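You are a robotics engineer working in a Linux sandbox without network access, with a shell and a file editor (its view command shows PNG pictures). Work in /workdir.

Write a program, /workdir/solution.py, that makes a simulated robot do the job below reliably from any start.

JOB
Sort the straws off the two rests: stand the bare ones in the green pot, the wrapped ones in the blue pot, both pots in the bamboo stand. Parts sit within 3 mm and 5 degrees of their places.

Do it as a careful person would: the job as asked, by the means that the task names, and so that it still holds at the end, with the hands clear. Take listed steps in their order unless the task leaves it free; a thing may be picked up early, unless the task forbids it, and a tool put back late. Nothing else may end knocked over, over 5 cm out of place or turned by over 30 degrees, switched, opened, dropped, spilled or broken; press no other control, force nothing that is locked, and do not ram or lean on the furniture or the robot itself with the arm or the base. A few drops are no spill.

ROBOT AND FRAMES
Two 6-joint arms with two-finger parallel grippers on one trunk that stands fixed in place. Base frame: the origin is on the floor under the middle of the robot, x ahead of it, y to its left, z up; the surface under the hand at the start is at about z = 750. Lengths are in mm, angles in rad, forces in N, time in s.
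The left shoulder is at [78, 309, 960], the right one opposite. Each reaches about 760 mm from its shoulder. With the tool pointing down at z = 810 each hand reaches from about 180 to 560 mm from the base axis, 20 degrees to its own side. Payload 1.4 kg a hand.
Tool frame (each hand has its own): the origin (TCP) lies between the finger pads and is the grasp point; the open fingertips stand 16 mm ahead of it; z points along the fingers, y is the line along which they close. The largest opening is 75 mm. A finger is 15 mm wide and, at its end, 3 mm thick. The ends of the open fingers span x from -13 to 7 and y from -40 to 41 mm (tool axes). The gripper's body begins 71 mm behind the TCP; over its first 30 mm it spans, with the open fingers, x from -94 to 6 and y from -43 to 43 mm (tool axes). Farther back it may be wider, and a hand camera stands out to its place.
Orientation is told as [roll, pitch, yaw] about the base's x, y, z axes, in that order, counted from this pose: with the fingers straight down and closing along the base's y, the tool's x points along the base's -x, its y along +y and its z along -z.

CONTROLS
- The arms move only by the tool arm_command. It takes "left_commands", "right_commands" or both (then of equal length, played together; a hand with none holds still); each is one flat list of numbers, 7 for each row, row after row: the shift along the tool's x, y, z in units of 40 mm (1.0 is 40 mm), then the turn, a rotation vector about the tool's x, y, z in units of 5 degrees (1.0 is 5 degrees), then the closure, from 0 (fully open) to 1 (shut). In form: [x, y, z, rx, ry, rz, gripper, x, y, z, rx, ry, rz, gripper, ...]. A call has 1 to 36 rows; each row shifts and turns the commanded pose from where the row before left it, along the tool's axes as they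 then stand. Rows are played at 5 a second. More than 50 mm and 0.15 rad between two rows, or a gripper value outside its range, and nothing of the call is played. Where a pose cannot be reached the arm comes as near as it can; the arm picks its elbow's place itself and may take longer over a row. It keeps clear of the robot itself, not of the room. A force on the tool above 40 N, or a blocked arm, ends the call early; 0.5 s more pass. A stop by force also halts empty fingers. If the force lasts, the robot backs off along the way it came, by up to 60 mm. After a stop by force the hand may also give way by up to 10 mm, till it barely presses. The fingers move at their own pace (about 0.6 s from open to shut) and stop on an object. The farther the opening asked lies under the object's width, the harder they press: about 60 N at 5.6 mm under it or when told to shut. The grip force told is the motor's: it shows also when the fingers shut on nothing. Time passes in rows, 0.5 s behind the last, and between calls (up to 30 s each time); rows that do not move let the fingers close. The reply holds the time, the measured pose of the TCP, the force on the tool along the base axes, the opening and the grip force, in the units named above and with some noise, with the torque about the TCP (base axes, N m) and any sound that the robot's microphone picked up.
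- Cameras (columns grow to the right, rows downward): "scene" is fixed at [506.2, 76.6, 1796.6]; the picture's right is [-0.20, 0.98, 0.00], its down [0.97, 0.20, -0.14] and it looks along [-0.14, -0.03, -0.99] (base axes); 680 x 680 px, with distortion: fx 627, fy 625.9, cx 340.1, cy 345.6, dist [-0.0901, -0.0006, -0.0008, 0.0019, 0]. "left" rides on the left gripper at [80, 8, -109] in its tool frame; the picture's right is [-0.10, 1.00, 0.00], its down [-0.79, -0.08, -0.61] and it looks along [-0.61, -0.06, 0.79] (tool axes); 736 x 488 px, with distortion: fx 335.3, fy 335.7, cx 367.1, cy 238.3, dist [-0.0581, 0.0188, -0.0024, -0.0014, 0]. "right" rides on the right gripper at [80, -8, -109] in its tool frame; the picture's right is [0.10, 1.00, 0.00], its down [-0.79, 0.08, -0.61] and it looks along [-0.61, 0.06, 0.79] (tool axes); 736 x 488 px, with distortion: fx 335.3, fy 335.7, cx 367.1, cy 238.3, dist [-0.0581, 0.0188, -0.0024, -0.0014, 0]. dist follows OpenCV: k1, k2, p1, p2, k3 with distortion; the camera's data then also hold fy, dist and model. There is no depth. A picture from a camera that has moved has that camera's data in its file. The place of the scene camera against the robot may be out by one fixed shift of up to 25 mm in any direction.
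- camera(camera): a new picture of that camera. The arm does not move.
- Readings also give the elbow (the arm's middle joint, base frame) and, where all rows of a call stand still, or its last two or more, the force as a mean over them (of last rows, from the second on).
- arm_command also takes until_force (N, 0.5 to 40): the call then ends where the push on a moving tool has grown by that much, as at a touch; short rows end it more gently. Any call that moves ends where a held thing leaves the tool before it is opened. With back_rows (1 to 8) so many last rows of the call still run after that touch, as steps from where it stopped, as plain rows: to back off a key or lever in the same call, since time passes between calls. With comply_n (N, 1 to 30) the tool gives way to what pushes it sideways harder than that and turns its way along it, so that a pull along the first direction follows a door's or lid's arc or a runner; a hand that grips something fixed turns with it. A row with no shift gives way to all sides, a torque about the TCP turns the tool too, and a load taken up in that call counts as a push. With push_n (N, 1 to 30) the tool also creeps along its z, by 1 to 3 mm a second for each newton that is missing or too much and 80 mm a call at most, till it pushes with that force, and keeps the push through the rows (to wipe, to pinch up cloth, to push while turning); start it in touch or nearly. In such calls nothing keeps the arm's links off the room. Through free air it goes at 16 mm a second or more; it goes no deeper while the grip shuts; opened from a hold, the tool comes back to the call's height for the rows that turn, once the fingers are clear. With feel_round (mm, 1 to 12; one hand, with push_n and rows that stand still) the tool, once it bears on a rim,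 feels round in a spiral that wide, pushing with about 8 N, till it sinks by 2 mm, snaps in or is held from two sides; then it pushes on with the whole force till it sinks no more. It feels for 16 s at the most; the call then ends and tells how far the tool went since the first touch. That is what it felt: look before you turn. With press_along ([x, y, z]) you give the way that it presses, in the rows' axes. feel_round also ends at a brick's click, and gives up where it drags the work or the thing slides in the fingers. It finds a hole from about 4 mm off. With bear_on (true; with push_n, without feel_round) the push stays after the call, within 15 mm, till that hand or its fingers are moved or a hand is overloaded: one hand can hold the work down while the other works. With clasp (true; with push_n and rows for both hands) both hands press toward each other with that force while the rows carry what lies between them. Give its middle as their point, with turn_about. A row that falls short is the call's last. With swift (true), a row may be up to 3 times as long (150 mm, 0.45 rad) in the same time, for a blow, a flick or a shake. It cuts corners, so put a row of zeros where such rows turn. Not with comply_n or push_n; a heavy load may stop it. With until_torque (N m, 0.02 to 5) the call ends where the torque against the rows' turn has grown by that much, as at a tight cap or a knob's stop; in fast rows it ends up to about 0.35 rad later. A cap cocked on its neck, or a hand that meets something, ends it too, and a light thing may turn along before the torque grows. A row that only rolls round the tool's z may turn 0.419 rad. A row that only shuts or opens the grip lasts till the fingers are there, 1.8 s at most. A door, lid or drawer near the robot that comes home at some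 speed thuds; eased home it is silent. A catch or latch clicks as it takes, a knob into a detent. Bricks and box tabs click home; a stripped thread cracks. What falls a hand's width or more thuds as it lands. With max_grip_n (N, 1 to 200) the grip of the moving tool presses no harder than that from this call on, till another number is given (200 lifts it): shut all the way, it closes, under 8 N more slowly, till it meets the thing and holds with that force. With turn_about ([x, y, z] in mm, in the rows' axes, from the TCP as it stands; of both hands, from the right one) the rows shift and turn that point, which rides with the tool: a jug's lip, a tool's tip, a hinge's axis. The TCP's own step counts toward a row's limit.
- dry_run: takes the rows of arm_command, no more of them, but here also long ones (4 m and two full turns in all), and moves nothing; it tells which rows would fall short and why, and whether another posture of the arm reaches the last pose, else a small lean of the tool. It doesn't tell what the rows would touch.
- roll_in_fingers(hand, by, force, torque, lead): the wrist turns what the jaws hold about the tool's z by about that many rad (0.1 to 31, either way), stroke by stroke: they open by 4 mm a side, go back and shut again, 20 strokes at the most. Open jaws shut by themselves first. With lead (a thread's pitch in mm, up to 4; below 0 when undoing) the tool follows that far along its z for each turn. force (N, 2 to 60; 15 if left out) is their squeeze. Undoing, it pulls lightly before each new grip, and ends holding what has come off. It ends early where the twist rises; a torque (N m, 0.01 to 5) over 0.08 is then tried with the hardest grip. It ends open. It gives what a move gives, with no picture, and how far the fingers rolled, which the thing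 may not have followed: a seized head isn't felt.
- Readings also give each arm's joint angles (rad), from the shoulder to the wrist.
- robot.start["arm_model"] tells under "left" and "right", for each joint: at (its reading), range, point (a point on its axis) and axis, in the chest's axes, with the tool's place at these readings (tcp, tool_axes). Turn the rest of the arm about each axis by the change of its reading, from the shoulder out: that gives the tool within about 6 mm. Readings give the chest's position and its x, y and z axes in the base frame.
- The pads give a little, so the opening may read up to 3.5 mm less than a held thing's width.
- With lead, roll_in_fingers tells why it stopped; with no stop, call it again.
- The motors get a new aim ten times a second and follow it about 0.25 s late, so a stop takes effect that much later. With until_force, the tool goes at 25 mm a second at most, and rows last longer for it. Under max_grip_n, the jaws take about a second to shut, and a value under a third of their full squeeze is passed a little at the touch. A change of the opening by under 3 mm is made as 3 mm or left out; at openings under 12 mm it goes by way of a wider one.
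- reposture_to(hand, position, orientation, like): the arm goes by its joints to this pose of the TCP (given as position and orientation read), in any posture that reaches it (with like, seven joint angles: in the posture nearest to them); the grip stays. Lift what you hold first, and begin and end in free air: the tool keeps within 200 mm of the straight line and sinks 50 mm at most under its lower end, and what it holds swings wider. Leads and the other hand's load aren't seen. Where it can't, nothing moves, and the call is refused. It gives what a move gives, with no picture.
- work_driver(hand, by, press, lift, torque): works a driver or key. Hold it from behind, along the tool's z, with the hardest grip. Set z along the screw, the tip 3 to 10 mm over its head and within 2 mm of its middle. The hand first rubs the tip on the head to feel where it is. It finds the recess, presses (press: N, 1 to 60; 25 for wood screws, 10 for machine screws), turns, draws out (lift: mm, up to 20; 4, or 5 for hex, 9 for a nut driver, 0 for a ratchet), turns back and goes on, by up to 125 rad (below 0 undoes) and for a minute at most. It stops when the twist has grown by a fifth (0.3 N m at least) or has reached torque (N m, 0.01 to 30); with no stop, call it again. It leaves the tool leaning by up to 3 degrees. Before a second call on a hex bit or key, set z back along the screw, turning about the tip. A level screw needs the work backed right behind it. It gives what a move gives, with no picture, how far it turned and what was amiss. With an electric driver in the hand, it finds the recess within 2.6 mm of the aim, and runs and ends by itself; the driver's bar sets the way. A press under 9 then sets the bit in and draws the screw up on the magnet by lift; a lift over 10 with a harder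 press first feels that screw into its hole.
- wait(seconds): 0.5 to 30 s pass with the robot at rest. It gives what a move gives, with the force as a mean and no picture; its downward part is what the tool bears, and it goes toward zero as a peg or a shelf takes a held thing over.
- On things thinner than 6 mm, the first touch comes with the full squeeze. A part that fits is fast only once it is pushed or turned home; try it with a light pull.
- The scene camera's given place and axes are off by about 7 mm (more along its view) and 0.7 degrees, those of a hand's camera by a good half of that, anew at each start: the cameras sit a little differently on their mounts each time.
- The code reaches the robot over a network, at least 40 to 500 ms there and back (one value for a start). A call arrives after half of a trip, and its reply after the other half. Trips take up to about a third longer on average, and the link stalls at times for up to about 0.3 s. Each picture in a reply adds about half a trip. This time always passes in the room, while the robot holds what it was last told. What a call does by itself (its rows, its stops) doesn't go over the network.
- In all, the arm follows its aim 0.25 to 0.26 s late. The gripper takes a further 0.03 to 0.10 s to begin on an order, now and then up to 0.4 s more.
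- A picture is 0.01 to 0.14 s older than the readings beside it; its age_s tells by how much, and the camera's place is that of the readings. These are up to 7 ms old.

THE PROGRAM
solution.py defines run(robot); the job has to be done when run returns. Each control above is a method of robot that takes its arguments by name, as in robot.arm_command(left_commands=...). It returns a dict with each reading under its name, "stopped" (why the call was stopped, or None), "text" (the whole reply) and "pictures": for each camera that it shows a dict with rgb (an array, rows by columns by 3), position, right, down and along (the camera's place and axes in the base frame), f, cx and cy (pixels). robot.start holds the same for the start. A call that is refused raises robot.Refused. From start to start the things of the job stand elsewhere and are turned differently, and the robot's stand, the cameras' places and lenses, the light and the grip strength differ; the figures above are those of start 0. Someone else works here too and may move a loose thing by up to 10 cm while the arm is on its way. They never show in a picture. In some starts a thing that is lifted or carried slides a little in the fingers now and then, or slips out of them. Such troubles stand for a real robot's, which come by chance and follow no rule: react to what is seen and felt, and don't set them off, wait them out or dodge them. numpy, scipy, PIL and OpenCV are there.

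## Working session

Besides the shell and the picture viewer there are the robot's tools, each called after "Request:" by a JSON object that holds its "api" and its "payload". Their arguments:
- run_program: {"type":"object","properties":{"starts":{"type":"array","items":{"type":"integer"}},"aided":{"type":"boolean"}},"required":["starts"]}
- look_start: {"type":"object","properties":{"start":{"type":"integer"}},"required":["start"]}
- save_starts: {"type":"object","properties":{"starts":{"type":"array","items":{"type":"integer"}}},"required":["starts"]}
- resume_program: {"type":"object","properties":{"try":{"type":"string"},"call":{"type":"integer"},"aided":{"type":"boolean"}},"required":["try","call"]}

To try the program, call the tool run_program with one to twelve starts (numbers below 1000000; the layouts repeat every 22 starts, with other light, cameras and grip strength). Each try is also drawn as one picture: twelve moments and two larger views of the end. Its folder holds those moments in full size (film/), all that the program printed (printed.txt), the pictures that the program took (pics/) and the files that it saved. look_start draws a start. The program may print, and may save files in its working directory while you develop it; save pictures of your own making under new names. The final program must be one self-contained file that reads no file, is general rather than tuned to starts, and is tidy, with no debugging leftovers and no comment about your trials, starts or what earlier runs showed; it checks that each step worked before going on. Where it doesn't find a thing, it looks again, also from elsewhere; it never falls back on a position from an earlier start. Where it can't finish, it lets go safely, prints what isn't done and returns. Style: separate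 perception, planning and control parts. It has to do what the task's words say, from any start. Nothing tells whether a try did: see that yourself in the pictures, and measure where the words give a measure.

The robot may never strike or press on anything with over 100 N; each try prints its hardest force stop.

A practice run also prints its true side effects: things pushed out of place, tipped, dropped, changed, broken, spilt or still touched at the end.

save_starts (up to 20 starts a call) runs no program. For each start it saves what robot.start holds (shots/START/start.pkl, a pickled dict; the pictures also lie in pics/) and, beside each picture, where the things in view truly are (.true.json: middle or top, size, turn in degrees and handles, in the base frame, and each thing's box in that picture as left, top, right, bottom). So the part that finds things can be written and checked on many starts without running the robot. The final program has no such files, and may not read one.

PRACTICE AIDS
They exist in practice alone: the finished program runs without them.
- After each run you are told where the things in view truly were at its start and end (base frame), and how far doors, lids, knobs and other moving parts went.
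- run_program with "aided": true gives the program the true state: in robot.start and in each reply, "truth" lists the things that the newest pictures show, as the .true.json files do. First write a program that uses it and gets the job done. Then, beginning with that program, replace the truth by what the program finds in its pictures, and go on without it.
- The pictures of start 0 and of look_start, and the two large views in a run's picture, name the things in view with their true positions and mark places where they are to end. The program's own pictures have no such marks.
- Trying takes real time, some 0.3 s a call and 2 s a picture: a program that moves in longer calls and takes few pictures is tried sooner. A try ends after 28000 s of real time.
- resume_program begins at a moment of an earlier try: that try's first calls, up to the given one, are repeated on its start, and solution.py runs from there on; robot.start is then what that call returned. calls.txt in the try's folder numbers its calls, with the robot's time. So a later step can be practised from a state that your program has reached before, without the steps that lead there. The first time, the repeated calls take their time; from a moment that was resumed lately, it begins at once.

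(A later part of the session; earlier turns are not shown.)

```bash
cd /workdir; mkdir -p dev view; cat > dev/mont.py <<'E'
import pickle,sys,cv2,numpy as np
def load(s): return pickle.load(open(f'/workdir/shots/{s}/start.pkl','rb'))
if __name__=='__main__':
    cam=sys.argv[1]; ss=[int(x) for x in sys.argv[3:]]
    ims=[]
    for s in ss:
        im=load(s)['pictures'][cam]['rgb'][:,:,::-1].copy()
        cv2.putText(im,str(s),(5,25),0,0.9,(0,0,255),2)
        ims.append(im)
    H=max(i.shape[0] for i in ims);W=max(i.shape[1] for i in ims)
    ims=[cv2.copyMakeBorder(i,0,H-i.shape[0],0,W-i.shape[1],0) for i in ims]
    while len(ims)%3: ims.append(ims[0]*0)
    cv2.imwrite(sys.argv[2],np.vstack([np.hstack(ims[i:i+3]) for i in range(0,len(ims),3)]))
E
python3 dev/mont.py scene view/m1.png 0 1 2 3 4 5; python3 dev/mont.py scene view/m2.png 6 7 8 9 10 11;python3 dev/mont.py scene view/m3.png 12 13 14 15 16 17; python3 dev/mont.py scene view/m4.png 18 19 20 21 22 23
python3 - <<'E'
import json,pickle
for s in range(40):
    T={}
    t=json.load(open(f'shots/{s}/pics/000_scene.true.json'))['things']
    d=pickle.load(open(f'shots/{s}/start.pkl','rb'))
    from collections import Counter
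    print(s,dict(Counter(x['name'] for x in t)), d['left_position'],d['right_position'],d['chest position'])
    for x in t:
        if 'straw' not in x['name'] or 'rest' in x['name']: print('    ',x['name'],x['centre'],x['size'],x['yaw'])
    print('    ',set((x['name'],tuple(x['size'])) for x in t if 'straw' in x['name']))
E
```

```text
0 {'green paper pot': 1, 'bare straw': 7, 'blue paper pot': 1, 'sleeved straw': 5, 'straw rest': 2} [280.8, 431.6, 971.9] [318.5, -233.2, 974.3] [-0.0, -0.1, 960.2]
     green paper pot [578.0, -66.0, 824.0] [82.0, 82.0, 148.0] 13.0
     blue paper pot [633.0, 70.0, 824.0] [82.0, 82.0, 148.0] -74.0
     straw rest [463.0, -268.0, 761.0] [190.0, 170.0, 22.0] -101.0
     straw rest [421.0, 258.0, 761.0] [190.0, 170.0, 22.0] -88.0
     {('straw rest', (190.0, 170.0, 22.0)), ('sleeved straw', (8.0, 8.0, 220.0)), ('bare straw', (7.0, 7.0, 200.0))}
1 {'green paper pot': 1, 'bare straw': 7, 'blue paper pot': 1, 'sleeved straw': 5, 'bamboo stand': 1, 'straw rest': 1} [272.6, 24.7, 974.2] [216.3, -508.8, 973.9] [0.2, -0.1, 960.0]
     green paper pot [686.0, -57.0, 824.0] [82.0, 82.0, 148.0] 60.0
     blue paper pot [633.0, 74.0, 824.0] [82.0, 82.0, 148.0] 47.0
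     bamboo stand [445.0, -30.0, 765.0] [250.0, 104.0, 30.0] -90.0
     straw rest [417.0, 208.0, 761.0] [190.0, 170.0, 22.0] -89.0
     {('straw rest', (190.0, 170.0, 22.0)), ('sleeved straw', (8.0, 8.0, 220.0)), ('bare straw', (7.0, 7.0, 200.0))}
2 {'green paper pot': 1, 'bare straw': 7, 'blue paper pot': 1, 'sleeved straw': 5, 'straw rest': 1, 'bamboo stand': 1} [268.0, 54.3, 972.7] [347.4, -292.8, 974.3] [-0.2, 0.0, 960.1]
     green paper pot [569.0, -91.0, 824.0] [82.0, 82.0, 148.0] 127.0
     blue paper pot [627.0, 36.0, 824.0] [82.0, 82.0, 148.0] -156.0
     straw rest [476.0, -341.0, 761.0] [190.0, 170.0, 22.0] -109.0
     bamboo stand [395.0, -30.0, 765.0] [250.0, 104.0, 30.0] -90.0
     {('straw rest', (190.0, 170.0, 22.0)), ('sleeved straw', (8.0, 8.0, 220.0)), ('bare straw', (7.0, 7.0, 200.0))}
3 {'green paper pot': 1, 'bare straw': 7, 'blue paper pot': 1, 'sleeved straw': 5, 'straw rest': 2} [302.5, 385.6, 972.7] [283.1, -275.3, 1007.2] [0.0, -0.0, 960.1]
     green paper pot [563.0, -171.0, 824.0] [82.0, 82.0, 148.0] -171.0
     blue paper pot [695.0, -21.0, 824.0] [82.0, 82.0, 148.0] 58.0
     straw rest [432.0, -374.0, 761.0] [190.0, 170.0, 22.0] -89.0
     straw rest [473.0, 195.0, 761.0] [190.0, 170.0, 22.0] -87.0
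     {('straw rest', (190.0, 170.0, 22.0)), ('sleeved straw', (8.0, 8.0, 220.0)), ('bare straw', (7.0, 7.0, 200.0))}
4 {'green paper pot': 1, 'bare straw': 7, 'blue paper pot': 1, 'sleeved straw': 5, 'straw rest': 2} [306.8, 379.5, 970.3] [330.3, -290.9, 1004.2] [0.1, -0.0, 959.9]
     green paper pot [589.0, -145.0, 824.0] [82.0, 82.0, 148.0] 82.0
     blue paper pot [579.0, -26.0, 824.0] [82.0, 82.0, 148.0] -92.0
     straw rest [431.0, -403.0, 761.0] [190.0, 170.0, 22.0] -90.0
     straw rest [423.0, 195.0, 761.0] [190.0, 170.0, 22.0] -91.0
     {('straw rest', (190.0, 170.0, 22.0)), ('sleeved straw', (8.0, 8.0, 220.0)), ('bare straw', (7.0, 7.0, 200.0))}
5 {'green paper pot': 1, 'bare straw': 7, 'blue paper pot': 1, 'sleeved straw': 5, 'straw rest': 2} [291.2, 415.6, 973.6] [221.7, -499.7, 1006.0] [-0.0, -0.1, 960.1]
     green paper pot [648.0, -75.0, 824.0] [82.0, 82.0, 148.0] 127.0
     blue paper pot [712.0, 56.0, 824.0] [82.0, 82.0, 148.0] -99.0
     straw rest [540.0, 249.0, 761.0] [190.0, 170.0, 22.0] -93.0
     straw rest [497.0, -342.0, 761.0] [190.0, 170.0, 22.0] -96.0
     {('straw rest', (190.0, 170.0, 22.0)), ('sleeved straw', (8.0, 8.0, 220.0)), ('bare straw', (7.0, 7.0, 200.0))}
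6 {'green paper pot': 1, 'bare straw': 7, 'blue paper pot': 1, 'sleeved straw': 5, 'straw rest': 2} [310.2, 363.8, 971.6] [240.5, -313.6, 974.1] [-0.0, -0.1, 960.0]
     green paper pot [631.0, -262.0, 824.0] [82.0, 82.0, 148.0] 39.0
     blue paper pot [734.0, -99.0, 824.0] [82.0, 82.0, 148.0] 34.0
     straw rest [477.0, 151.0, 761.0] [190.0, 170.0, 22.0] -92.0
     straw rest [509.0, -456.0, 761.0] [190.0, 170.0, 22.0] -71.0
     {('straw rest', (190.0, 170.0, 22.0)), ('sleeved straw', (8.0, 8.0, 220.0)), ('bare straw', (7.0, 7.0, 200.0))}
7 {'green paper pot': 1, 'bare straw': 7, 'blue paper pot': 1, 'sleeved straw': 5, 'straw rest': 1, 'bamboo stand': 1} [284.0, 426.5, 971.4] [356.0, -248.4, 974.5] [0.0, -0.1, 960.0]
     green paper pot [541.0, -33.0, 824.0] [82.0, 82.0, 148.0] 179.0
     blue paper pot [553.0, 81.0, 824.0] [82.0, 82.0, 148.0] 164.0
     straw rest [470.0, -275.0, 761.0] [190.0, 170.0, 22.0] -87.0
     bamboo stand [395.0, -30.0, 765.0] [250.0, 104.0, 30.0] -90.0
     {('straw rest', (190.0, 170.0, 22.0)), ('sleeved straw', (8.0, 8.0, 220.0)), ('bare straw', (7.0, 7.0, 200.0))}
8 {'green paper pot': 1, 'bare straw': 7, 'blue paper pot': 1, 'sleeved straw': 5, 'straw rest': 2} [277.6, 436.5, 972.4] [240.1, -483.2, 973.6] [0.1, -0.1, 959.9]
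     green paper pot [665.0, -51.0, 824.0] [82.0, 82.0, 148.0] 24.0
     blue paper pot [625.0, 118.0, 824.0] [82.0, 82.0, 148.0] -59.0
     straw rest [487.0, 297.0, 761.0] [190.0, 170.0, 22.0] -85.0
     straw rest [482.0, -270.0, 761.0] [190.0, 170.0, 22.0] -97.0
     {('straw rest', (190.0, 170.0, 22.0)), ('sleeved straw', (8.0, 8.0, 220.0)), ('bare straw', (7.0, 7.0, 200.0))}
9 {'green paper pot': 1, 'bare straw': 7, 'blue paper pot': 1, 'sleeved straw': 5, 'straw rest': 2} [290.5, 415.8, 970.9] [309.0, -245.7, 1022.3] [0.0, 0.1, 960.0]
     green paper pot [623.0, -72.0, 824.0] [82.0, 82.0, 148.0] 38.0
     blue paper pot [683.0, 71.0, 824.0] [82.0, 82.0, 148.0] 164.0
     straw rest [464.0, 296.0, 761.0] [190.0, 170.0, 22.0] -89.0
     straw rest [472.0, -338.0, 761.0] [190.0, 170.0, 22.0] -119.0
     {('straw rest', (190.0, 170.0, 22.0)), ('sleeved straw', (8.0, 8.0, 220.0)), ('bare straw', (7.0, 7.0, 200.0))}
10 {'green paper pot': 1, 'bare straw': 7, 'blue paper pot': 1, 'sleeved straw': 5, 'straw rest': 1} [290.7, 412.6, 972.2] [219.1, -500.9, 1031.6] [0.0, 0.2, 960.0]
     green paper pot [630.0, -97.0, 824.0] [82.0, 82.0, 148.0] -33.0
     blue paper pot [726.0, 36.0, 824.0] [82.0, 82.0, 148.0] -158.0
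     straw rest [535.0, 195.0, 761.0] [190.0, 170.0, 22.0] -90.0
     {('straw rest', (190.0, 170.0, 22.0)), ('sleeved straw', (8.0, 8.0, 220.0)), ('bare straw', (7.0, 7.0, 200.0))}
11 {'green paper pot': 1, 'bare straw': 7, 'blue paper pot': 1, 'sleeved straw': 5, 'straw rest': 1} [282.0, 431.6, 997.3] [235.6, -487.8, 974.6] [0.0, -0.0, 959.9]
     green paper pot [721.0, -92.0, 824.0] [82.0, 82.0, 148.0] -155.0
     blue paper pot [625.0, 57.0, 824.0] [82.0, 82.0, 148.0] 56.0
     straw rest [516.0, 254.0, 761.0] [190.0, 170.0, 22.0] -91.0
     {('straw rest', (190.0, 170.0, 22.0)), ('sleeved straw', (8.0, 8.0, 220.0)), ('bare straw', (7.0, 7.0, 200.0))}
12 {'green paper pot': 1, 'bare straw': 7, 'blue paper pot': 1, 'sleeved straw': 5, 'bamboo stand': 1, 'straw rest': 1} [271.5, 40.5, 974.4] [320.6, -295.5, 974.4] [0.1, -0.0, 959.9]
     green paper pot [587.0, -139.0, 824.0] [82.0, 82.0, 148.0] 94.0
     blue paper pot [491.0, -22.0, 824.0] [82.0, 82.0, 148.0] -98.0
     bamboo stand [345.0, -80.0, 765.0] [250.0, 104.0, 30.0] -90.0
     straw rest [461.0, -357.0, 761.0] [190.0, 170.0, 22.0] -93.0
     {('straw rest', (190.0, 170.0, 22.0)), ('sleeved straw', (8.0, 8.0, 220.0)), ('bare straw', (7.0, 7.0, 200.0))}
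13 {'green paper pot': 1, 'bare straw': 7, 'blue paper pot': 1, 'sleeved straw': 5, 'straw rest': 1} [289.4, 413.8, 971.8] [220.1, -499.9, 1026.4] [0.1, -0.1, 960.1]
     green paper pot [704.0, -136.0, 824.0] [82.0, 82.0, 148.0] -8.0
     blue paper pot [692.0, 9.0, 824.0] [82.0, 82.0, 148.0] 85.0
     straw rest [523.0, 250.0, 761.0] [190.0, 170.0, 22.0] -90.0
     {('straw rest', (190.0, 170.0, 22.0)), ('sleeved straw', (8.0, 8.0, 220.0)), ('bare straw', (7.0, 7.0, 200.0))}
14 {'green paper pot': 1, 'bare straw': 7, 'blue paper pot': 1, 'sleeved straw': 5, 'straw rest': 2} [283.2, 427.1, 1001.5] [339.4, -254.7, 974.6] [0.1, 0.1, 959.9]
     green paper pot [643.0, -100.0, 824.0] [82.0, 82.0, 148.0] -30.0
     blue paper pot [621.0, 52.0, 824.0] [82.0, 82.0, 148.0] 13.0
     straw rest [467.0, -296.0, 761.0] [190.0, 170.0, 22.0] -102.0
     straw rest [470.0, 297.0, 761.0] [190.0, 170.0, 22.0] -85.0
     {('straw rest', (190.0, 170.0, 22.0)), ('sleeved straw', (8.0, 8.0, 220.0)), ('bare straw', (7.0, 7.0, 200.0))}
15 {'green paper pot': 1, 'bare straw': 7, 'blue paper pot': 1, 'sleeved straw': 5, 'straw rest': 2} [289.8, 417.8, 972.3] [321.4, -229.2, 1005.9] [-0.1, 0.0, 960.0]
     green paper pot [647.0, -70.0, 824.0] [82.0, 82.0, 148.0] -51.0
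     blue paper pot [670.0, 71.0, 824.0] [82.0, 82.0, 148.0] 2.0
     straw rest [451.0, -317.0, 761.0] [190.0, 170.0, 22.0] -93.0
     straw rest [483.0, 249.0, 761.0] [190.0, 170.0, 22.0] -90.0
     {('straw rest', (190.0, 170.0, 22.0)), ('sleeved straw', (8.0, 8.0, 220.0)), ('bare straw', (7.0, 7.0, 200.0))}
16 {'green paper pot': 1, 'bare straw': 7, 'blue paper pot': 1, 'sleeved straw': 5, 'straw rest': 2} [275.3, 446.4, 973.5] [247.2, -479.1, 993.5] [0.0, -0.1, 960.0]
     green paper pot [609.0, -40.0, 824.0] [82.0, 82.0, 148.0] -1.0
     blue paper pot [588.0, 72.0, 824.0] [82.0, 82.0, 148.0] -66.0
     straw rest [464.0, 258.0, 761.0] [190.0, 170.0, 22.0] -91.0
     straw rest [456.0, -224.0, 761.0] [190.0, 170.0, 22.0] -92.0
     {('straw rest', (190.0, 170.0, 22.0)), ('sleeved straw', (8.0, 8.0, 220.0)), ('bare straw', (7.0, 7.0, 200.0))}
17 {'green paper pot': 1, 'bare straw': 7, 'blue paper pot': 1, 'sleeved straw': 5, 'straw rest': 2} [310.3, 365.3, 971.9] [175.7, -530.9, 974.8] [0.0, 0.2, 960.2]
     green paper pot [606.0, -198.0, 824.0] [82.0, 82.0, 148.0] 68.0
     blue paper pot [642.0, -85.0, 824.0] [82.0, 82.0, 148.0] 3.0
     straw rest [476.0, -433.0, 761.0] [190.0, 170.0, 22.0] -69.0
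     straw rest [523.0, 109.0, 761.0] [190.0, 170.0, 22.0] -89.0
     {('straw rest', (190.0, 170.0, 22.0)), ('sleeved straw', (8.0, 8.0, 220.0)), ('bare straw', (7.0, 7.0, 200.0))}
18 {'green paper pot': 1, 'bare straw': 7, 'blue paper pot': 1, 'sleeved straw': 5, 'straw rest': 1, 'bamboo stand': 1} [300.3, 394.2, 972.0] [330.8, -292.2, 974.3] [-0.1, 0.1, 959.8]
     green paper pot [695.0, -161.0, 824.0] [82.0, 82.0, 148.0] -153.0
     blue paper pot [575.0, -99.0, 824.0] [82.0, 82.0, 148.0] 8.0
     straw rest [470.0, -368.0, 761.0] [190.0, 170.0, 22.0] -95.0
     bamboo stand [445.0, -80.0, 765.0] [250.0, 104.0, 30.0] -90.0
     {('straw rest', (190.0, 170.0, 22.0)), ('sleeved straw', (8.0, 8.0, 220.0)), ('bare straw', (7.0, 7.0, 200.0))}
19 {'green paper pot': 1, 'bare straw': 7, 'blue paper pot': 1, 'sleeved straw': 5, 'straw rest': 1, 'bamboo stand': 1} [273.8, 18.2, 974.3] [307.7, -380.7, 974.1] [0.0, -0.0, 960.1]
     green paper pot [516.0, -146.0, 824.0] [82.0, 82.0, 148.0] -170.0
     blue paper pot [489.0, -12.0, 824.0] [82.0, 82.0, 148.0] 123.0
     straw rest [383.0, -391.0, 761.0] [190.0, 170.0, 22.0] -76.0
     bamboo stand [345.0, -80.0, 765.0] [250.0, 104.0, 30.0] -90.0
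     {('straw rest', (190.0, 170.0, 22.0)), ('sleeved straw', (8.0, 8.0, 220.0)), ('bare straw', (7.0, 7.0, 200.0))}
20 {'green paper pot': 1, 'bare straw': 7, 'blue paper pot': 1, 'sleeved straw': 5, 'straw rest': 1, 'bamboo stand': 1} [310.2, 361.6, 972.6] [306.0, -326.5, 1011.0] [-0.0, 0.1, 959.9]
     green paper pot [623.0, -221.0, 824.0] [82.0, 82.0, 148.0] -164.0
     blue paper pot [616.0, -109.0, 824.0] [82.0, 82.0, 148.0] 1.0
     straw rest [453.0, -450.0, 761.0] [190.0, 170.0, 22.0] -99.0
     bamboo stand [445.0, -130.0, 765.0] [250.0, 104.0, 30.0] -90.0
     {('straw rest', (190.0, 170.0, 22.0)), ('sleeved straw', (8.0, 8.0, 220.0)), ('bare straw', (7.0, 7.0, 200.0))}
21 {'green paper pot': 1, 'bare straw': 7, 'blue paper pot': 1, 'sleeved straw': 5, 'straw rest': 2} [292.7, 413.5, 973.2] [219.8, -505.4, 974.7] [0.2, 0.0, 959.8]
     green paper pot [648.0, -99.0, 824.0] [82.0, 82.0, 148.0] 165.0
     blue paper pot [680.0, 35.0, 824.0] [82.0, 82.0, 148.0] 110.0
     straw rest [451.0, 214.0, 761.0] [190.0, 170.0, 22.0] -91.0
     straw rest [497.0, -323.0, 761.0] [190.0, 170.0, 22.0] -83.0
     {('straw rest', (190.0, 170.0, 22.0)), ('sleeved straw', (8.0, 8.0, 220.0)), ('bare straw', (7.0, 7.0, 200.0))}
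22 {'green paper pot': 1, 'bare straw': 7, 'blue paper pot': 1, 'sleeved straw': 5, 'straw rest': 2} [279.7, 430.8, 971.6] [354.7, -244.2, 974.5] [0.1, -0.2, 959.9]
     green paper pot [578.0, -66.0, 824.0] [82.0, 82.0, 148.0] 13.0
     blue paper pot [633.0, 70.0, 824.0] [82.0, 82.0, 148.0] -74.0
     straw rest [463.0, -268.0, 761.0] [190.0, 170.0, 22.0] -101.0
     straw rest [421.0, 258.0, 761.0] [190.0, 170.0, 22.0] -88.0
     {('straw rest', (190.0, 170.0, 22.0)), ('sleeved straw', (8.0, 8.0, 220.0)), ('bare straw', (7.0, 7.0, 200.0))}
23 {'green paper pot': 1, 'bare straw': 7, 'blue paper pot': 1, 'sleeved straw': 5, 'straw rest': 2} [293.7, 407.7, 972.3] [216.1, -507.9, 973.9] [-0.1, 0.0, 959.9]
     green paper pot [686.0, -57.0, 824.0] [82.0, 82.0, 148.0] 60.0
     blue paper pot [633.0, 74.0, 824.0] [82.0, 82.0, 148.0] 47.0
     straw rest [417.0, 208.0, 761.0] [190.0, 170.0, 22.0] -89.0
     straw rest [490.0, -351.0, 761.0] [190.0, 170.0, 22.0] -75.0
     {('straw rest', (190.0, 170.0, 22.0)), ('sleeved straw', (8.0, 8.0, 220.0)), ('bare straw', (7.0, 7.0, 200.0))}
24 {'green paper pot': 1, 'bare straw': 7, 'blue paper pot': 1, 'sleeved straw': 5, 'bamboo stand': 1, 'straw rest': 1} [266.4, 65.7, 972.3] [215.7, -509.7, 974.1] [-0.0, -0.1, 960.0]
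     green paper pot [569.0, -91.0, 824.0] [82.0, 82.0, 148.0] 127.0
     blue paper pot [627.0, 36.0, 824.0] [82.0, 82.0, 148.0] -156.0
     bamboo stand [395.0, -30.0, 765.0] [250.0, 104.0, 30.0] -90.0
     straw rest [406.0, 239.0, 761.0] [190.0, 170.0, 22.0] -89.0
     {('straw rest', (190.0, 170.0, 22.0)), ('sleeved straw', (8.0, 8.0, 220.0)), ('bare straw', (7.0, 7.0, 200.0))}
25 {'green paper pot': 1, 'bare straw': 7, 'blue paper pot': 1, 'sleeved straw': 5, 'straw rest': 1, 'bamboo stand': 1} [303.2, 385.6, 973.2] [302.9, -253.2, 1006.2] [0.0, -0.0, 960.1]
     green paper pot [563.0, -171.0, 824.0] [82.0, 82.0, 148.0] -171.0
     blue paper pot [695.0, -21.0, 824.0] [82.0, 82.0, 148.0] 58.0
     straw rest [432.0, -374.0, 761.0] [190.0, 170.0, 22.0] -89.0
     bamboo stand [445.0, -80.0, 765.0] [250.0, 104.0, 30.0] -90.0
     {('straw rest', (190.0, 170.0, 22.0)), ('sleeved straw', (8.0, 8.0, 220.0)), ('bare straw', (7.0, 7.0, 200.0))}
26 {'green paper pot': 1, 'bare straw': 7, 'blue paper pot': 1, 'sleeved straw': 5, 'straw rest': 2} [305.6, 379.0, 969.5] [188.9, -524.2, 973.9] [0.1, 0.0, 960.1]
     green paper pot [589.0, -145.0, 824.0] [82.0, 82.0, 148.0] 82.0
     blue paper pot [579.0, -26.0, 824.0] [82.0, 82.0, 148.0] -92.0
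     straw rest [423.0, 195.0, 761.0] [190.0, 170.0, 22.0] -91.0
     straw rest [431.0, -403.0, 761.0] [190.0, 170.0, 22.0] -90.0
     {('straw rest', (190.0, 170.0, 22.0)), ('sleeved straw', (8.0, 8.0, 220.0)), ('bare straw', (7.0, 7.0, 200.0))}
27 {'green paper pot': 1, 'bare straw': 7, 'blue paper pot': 1, 'sleeved straw': 5, 'straw rest': 2} [289.8, 414.8, 973.0] [222.4, -502.8, 973.9] [0.1, 0.1, 960.1]
     green paper pot [648.0, -75.0, 824.0] [82.0, 82.0, 148.0] 127.0
     blue paper pot [712.0, 56.0, 824.0] [82.0, 82.0, 148.0] -99.0
     straw rest [540.0, 249.0, 761.0] [190.0, 170.0, 22.0] -93.0
     straw rest [497.0, -342.0, 761.0] [190.0, 170.0, 22.0] -96.0
     {('straw rest', (190.0, 170.0, 22.0)), ('sleeved straw', (8.0, 8.0, 220.0)), ('bare straw', (7.0, 7.0, 200.0))}
28 {'green paper pot': 1, 'bare straw': 7, 'blue paper pot': 1, 'sleeved straw': 5, 'straw rest': 2} [310.9, 364.1, 971.5] [285.2, -378.2, 974.1] [0.1, 0.1, 960.1]
     green paper pot [631.0, -262.0, 824.0] [82.0, 82.0, 148.0] 39.0
     blue paper pot [734.0, -99.0, 824.0] [82.0, 82.0, 148.0] 34.0
     straw rest [509.0, -456.0, 761.0] [190.0, 170.0, 22.0] -71.0
     straw rest [477.0, 151.0, 761.0] [190.0, 170.0, 22.0] -92.0
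     {('straw rest', (190.0, 170.0, 22.0)), ('sleeved straw', (8.0, 8.0, 220.0)), ('bare straw', (7.0, 7.0, 200.0))}
29 {'green paper pot': 1, 'bare straw': 7, 'blue paper pot': 1, 'sleeved straw': 5, 'bamboo stand': 1, 'straw rest': 1} [319.2, 98.1, 974.5] [331.9, -213.3, 974.4] [0.0, -0.0, 960.0]
     green paper pot [541.0, -33.0, 824.0] [82.0, 82.0, 148.0] 179.0
     blue paper pot [553.0, 81.0, 824.0] [82.0, 82.0, 148.0] 164.0
     bamboo stand [395.0, -30.0, 765.0] [250.0, 104.0, 30.0] -90.0
     straw rest [470.0, -275.0, 761.0] [190.0, 170.0, 22.0] -87.0
     {('straw rest', (190.0, 170.0, 22.0)), ('sleeved straw', (8.0, 8.0, 220.0)), ('bare straw', (7.0, 7.0, 200.0))}
30 {'green paper pot': 1, 'bare straw': 7, 'blue paper pot': 1, 'sleeved straw': 5, 'straw rest': 1, 'bamboo stand': 1} [277.8, 436.8, 972.6] [342.2, -197.8, 974.4] [-0.2, 0.1, 960.0]
     green paper pot [665.0, -51.0, 824.0] [82.0, 82.0, 148.0] 24.0
     blue paper pot [625.0, 118.0, 824.0] [82.0, 82.0, 148.0] -59.0
     straw rest [482.0, -270.0, 761.0] [190.0, 170.0, 22.0] -97.0
     bamboo stand [445.0, 20.0, 765.0] [250.0, 104.0, 30.0] -90.0
     {('straw rest', (190.0, 170.0, 22.0)), ('sleeved straw', (8.0, 8.0, 220.0)), ('bare straw', (7.0, 7.0, 200.0))}
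31 {'green paper pot': 1, 'bare straw': 7, 'blue paper pot': 1, 'sleeved straw': 5, 'straw rest': 2} [289.5, 415.1, 970.7] [221.5, -499.6, 994.8] [-0.0, -0.1, 959.9]
     green paper pot [623.0, -72.0, 824.0] [82.0, 82.0, 148.0] 38.0
     blue paper pot [683.0, 71.0, 824.0] [82.0, 82.0, 148.0] 164.0
     straw rest [464.0, 296.0, 761.0] [190.0, 170.0, 22.0] -89.0
     straw rest [472.0, -338.0, 761.0] [190.0, 170.0, 22.0] -119.0
     {('straw rest', (190.0, 170.0, 22.0)), ('sleeved straw', (8.0, 8.0, 220.0)), ('bare straw', (7.0, 7.0, 200.0))}
32 {'green paper pot': 1, 'bare straw': 7, 'blue paper pot': 1, 'sleeved straw': 5, 'straw rest': 1} [292.3, 414.0, 972.7] [220.4, -504.7, 974.5] [0.1, -0.0, 960.0]
     green paper pot [630.0, -97.0, 824.0] [82.0, 82.0, 148.0] -33.0
     blue paper pot [726.0, 36.0, 824.0] [82.0, 82.0, 148.0] -158.0
     straw rest [535.0, 195.0, 761.0] [190.0, 170.0, 22.0] -90.0
     {('straw rest', (190.0, 170.0, 22.0)), ('sleeved straw', (8.0, 8.0, 220.0)), ('bare straw', (7.0, 7.0, 200.0))}
33 {'green paper pot': 1, 'bare straw': 7, 'blue paper pot': 1, 'sleeved straw': 5, 'straw rest': 1} [282.2, 433.1, 972.8] [237.3, -491.8, 974.3] [-0.0, 0.0, 960.0]
     green paper pot [721.0, -92.0, 824.0] [82.0, 82.0, 148.0] -155.0
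     blue paper pot [625.0, 57.0, 824.0] [82.0, 82.0, 148.0] 56.0
     straw rest [516.0, 254.0, 761.0] [190.0, 170.0, 22.0] -91.0
     {('straw rest', (190.0, 170.0, 22.0)), ('sleeved straw', (8.0, 8.0, 220.0)), ('bare straw', (7.0, 7.0, 200.0))}
34 {'green paper pot': 1, 'bare straw': 7, 'blue paper pot': 1, 'sleeved straw': 5, 'bamboo stand': 1, 'straw rest': 1} [271.8, 37.2, 974.0] [341.9, -283.8, 974.7] [0.1, -0.0, 959.8]
     green paper pot [587.0, -139.0, 824.0] [82.0, 82.0, 148.0] 94.0
     blue paper pot [491.0, -22.0, 824.0] [82.0, 82.0, 148.0] -98.0
     bamboo stand [345.0, -80.0, 765.0] [250.0, 104.0, 30.0] -90.0
     straw rest [461.0, -357.0, 761.0] [190.0, 170.0, 22.0] -93.0
     {('straw rest', (190.0, 170.0, 22.0)), ('sleeved straw', (8.0, 8.0, 220.0)), ('bare straw', (7.0, 7.0, 200.0))}
35 {'green paper pot': 1, 'bare straw': 7, 'blue paper pot': 1, 'sleeved straw': 5, 'straw rest': 2} [291.9, 415.2, 972.1] [220.5, -500.0, 994.6] [0.1, -0.1, 960.2]
     green paper pot [704.0, -136.0, 824.0] [82.0, 82.0, 148.0] -8.0
     blue paper pot [692.0, 9.0, 824.0] [82.0, 82.0, 148.0] 85.0
     straw rest [523.0, 250.0, 761.0] [190.0, 170.0, 22.0] -90.0
     straw rest [543.0, -337.0, 761.0] [190.0, 170.0, 22.0] -100.0
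     {('straw rest', (190.0, 170.0, 22.0)), ('sleeved straw', (8.0, 8.0, 220.0)), ('bare straw', (7.0, 7.0, 200.0))}
36 {'green paper pot': 1, 'bare straw': 7, 'blue paper pot': 1, 'sleeved straw': 5, 'bamboo stand': 1, 'straw rest': 1} [319.1, 98.3, 974.6] [337.3, -206.4, 974.5] [-0.1, 0.0, 960.0]
     green paper pot [643.0, -100.0, 824.0] [82.0, 82.0, 148.0] -30.0
     blue paper pot [621.0, 52.0, 824.0] [82.0, 82.0, 148.0] 13.0
     bamboo stand [445.0, 20.0, 765.0] [250.0, 104.0, 30.0] -90.0
     straw rest [467.0, -296.0, 761.0] [190.0, 170.0, 22.0] -102.0
     {('straw rest', (190.0, 170.0, 22.0)), ('sleeved straw', (8.0, 8.0, 220.0)), ('bare straw', (7.0, 7.0, 200.0))}
37 {'green paper pot': 1, 'bare straw': 7, 'blue paper pot': 1, 'sleeved straw': 5, 'straw rest': 1, 'bamboo stand': 1} [288.7, 417.0, 971.7] [338.1, -204.5, 974.6] [-0.1, -0.0, 960.0]
     green paper pot [647.0, -70.0, 824.0] [82.0, 82.0, 148.0] -51.0
     blue paper pot [670.0, 71.0, 824.0] [82.0, 82.0, 148.0] 2.0
     straw rest [451.0, -317.0, 761.0] [190.0, 170.0, 22.0] -93.0
     bamboo stand [445.0, -30.0, 765.0] [250.0, 104.0, 30.0] -90.0
     {('straw rest', (190.0, 170.0, 22.0)), ('sleeved straw', (8.0, 8.0, 220.0)), ('bare straw', (7.0, 7.0, 200.0))}
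38 {'green paper pot': 1, 'bare straw': 7, 'blue paper pot': 1, 'sleeved straw': 5, 'straw rest': 2} [273.5, 443.6, 1019.9] [246.7, -478.7, 973.6] [-0.0, 0.0, 960.0]
     green paper pot [609.0, -40.0, 824.0] [82.0, 82.0, 148.0] -1.0
     blue paper pot [588.0, 72.0, 824.0] [82.0, 82.0, 148.0] -66.0
     straw rest [464.0, 258.0, 761.0] [190.0, 170.0, 22.0] -91.0
     straw rest [456.0, -224.0, 761.0] [190.0, 170.0, 22.0] -92.0
     {('straw rest', (190.0, 170.0, 22.0)), ('sleeved straw', (8.0, 8.0, 220.0)), ('bare straw', (7.0, 7.0, 200.0))}
39 {'green paper pot': 1, 'bare straw': 7, 'blue paper pot': 1, 'sleeved straw': 5, 'straw rest': 2} [310.3, 365.9, 971.9] [176.2, -536.2, 974.7] [0.1, -0.2, 960.0]
     green paper pot [606.0, -198.0, 824.0] [82.0, 82.0, 148.0] 68.0
     blue paper pot [642.0, -85.0, 824.0] [82.0, 82.0, 148.0] 3.0
     straw rest [476.0, -433.0, 761.0] [190.0, 170.0, 22.0] -69.0
     straw rest [523.0, 109.0, 761.0] [190.0, 170.0, 22.0] -89.0
     {('straw rest', (190.0, 170.0, 22.0)), ('sleeved straw', (8.0, 8.0, 220.0)), ('bare straw', (7.0, 7.0, 200.0))}
```

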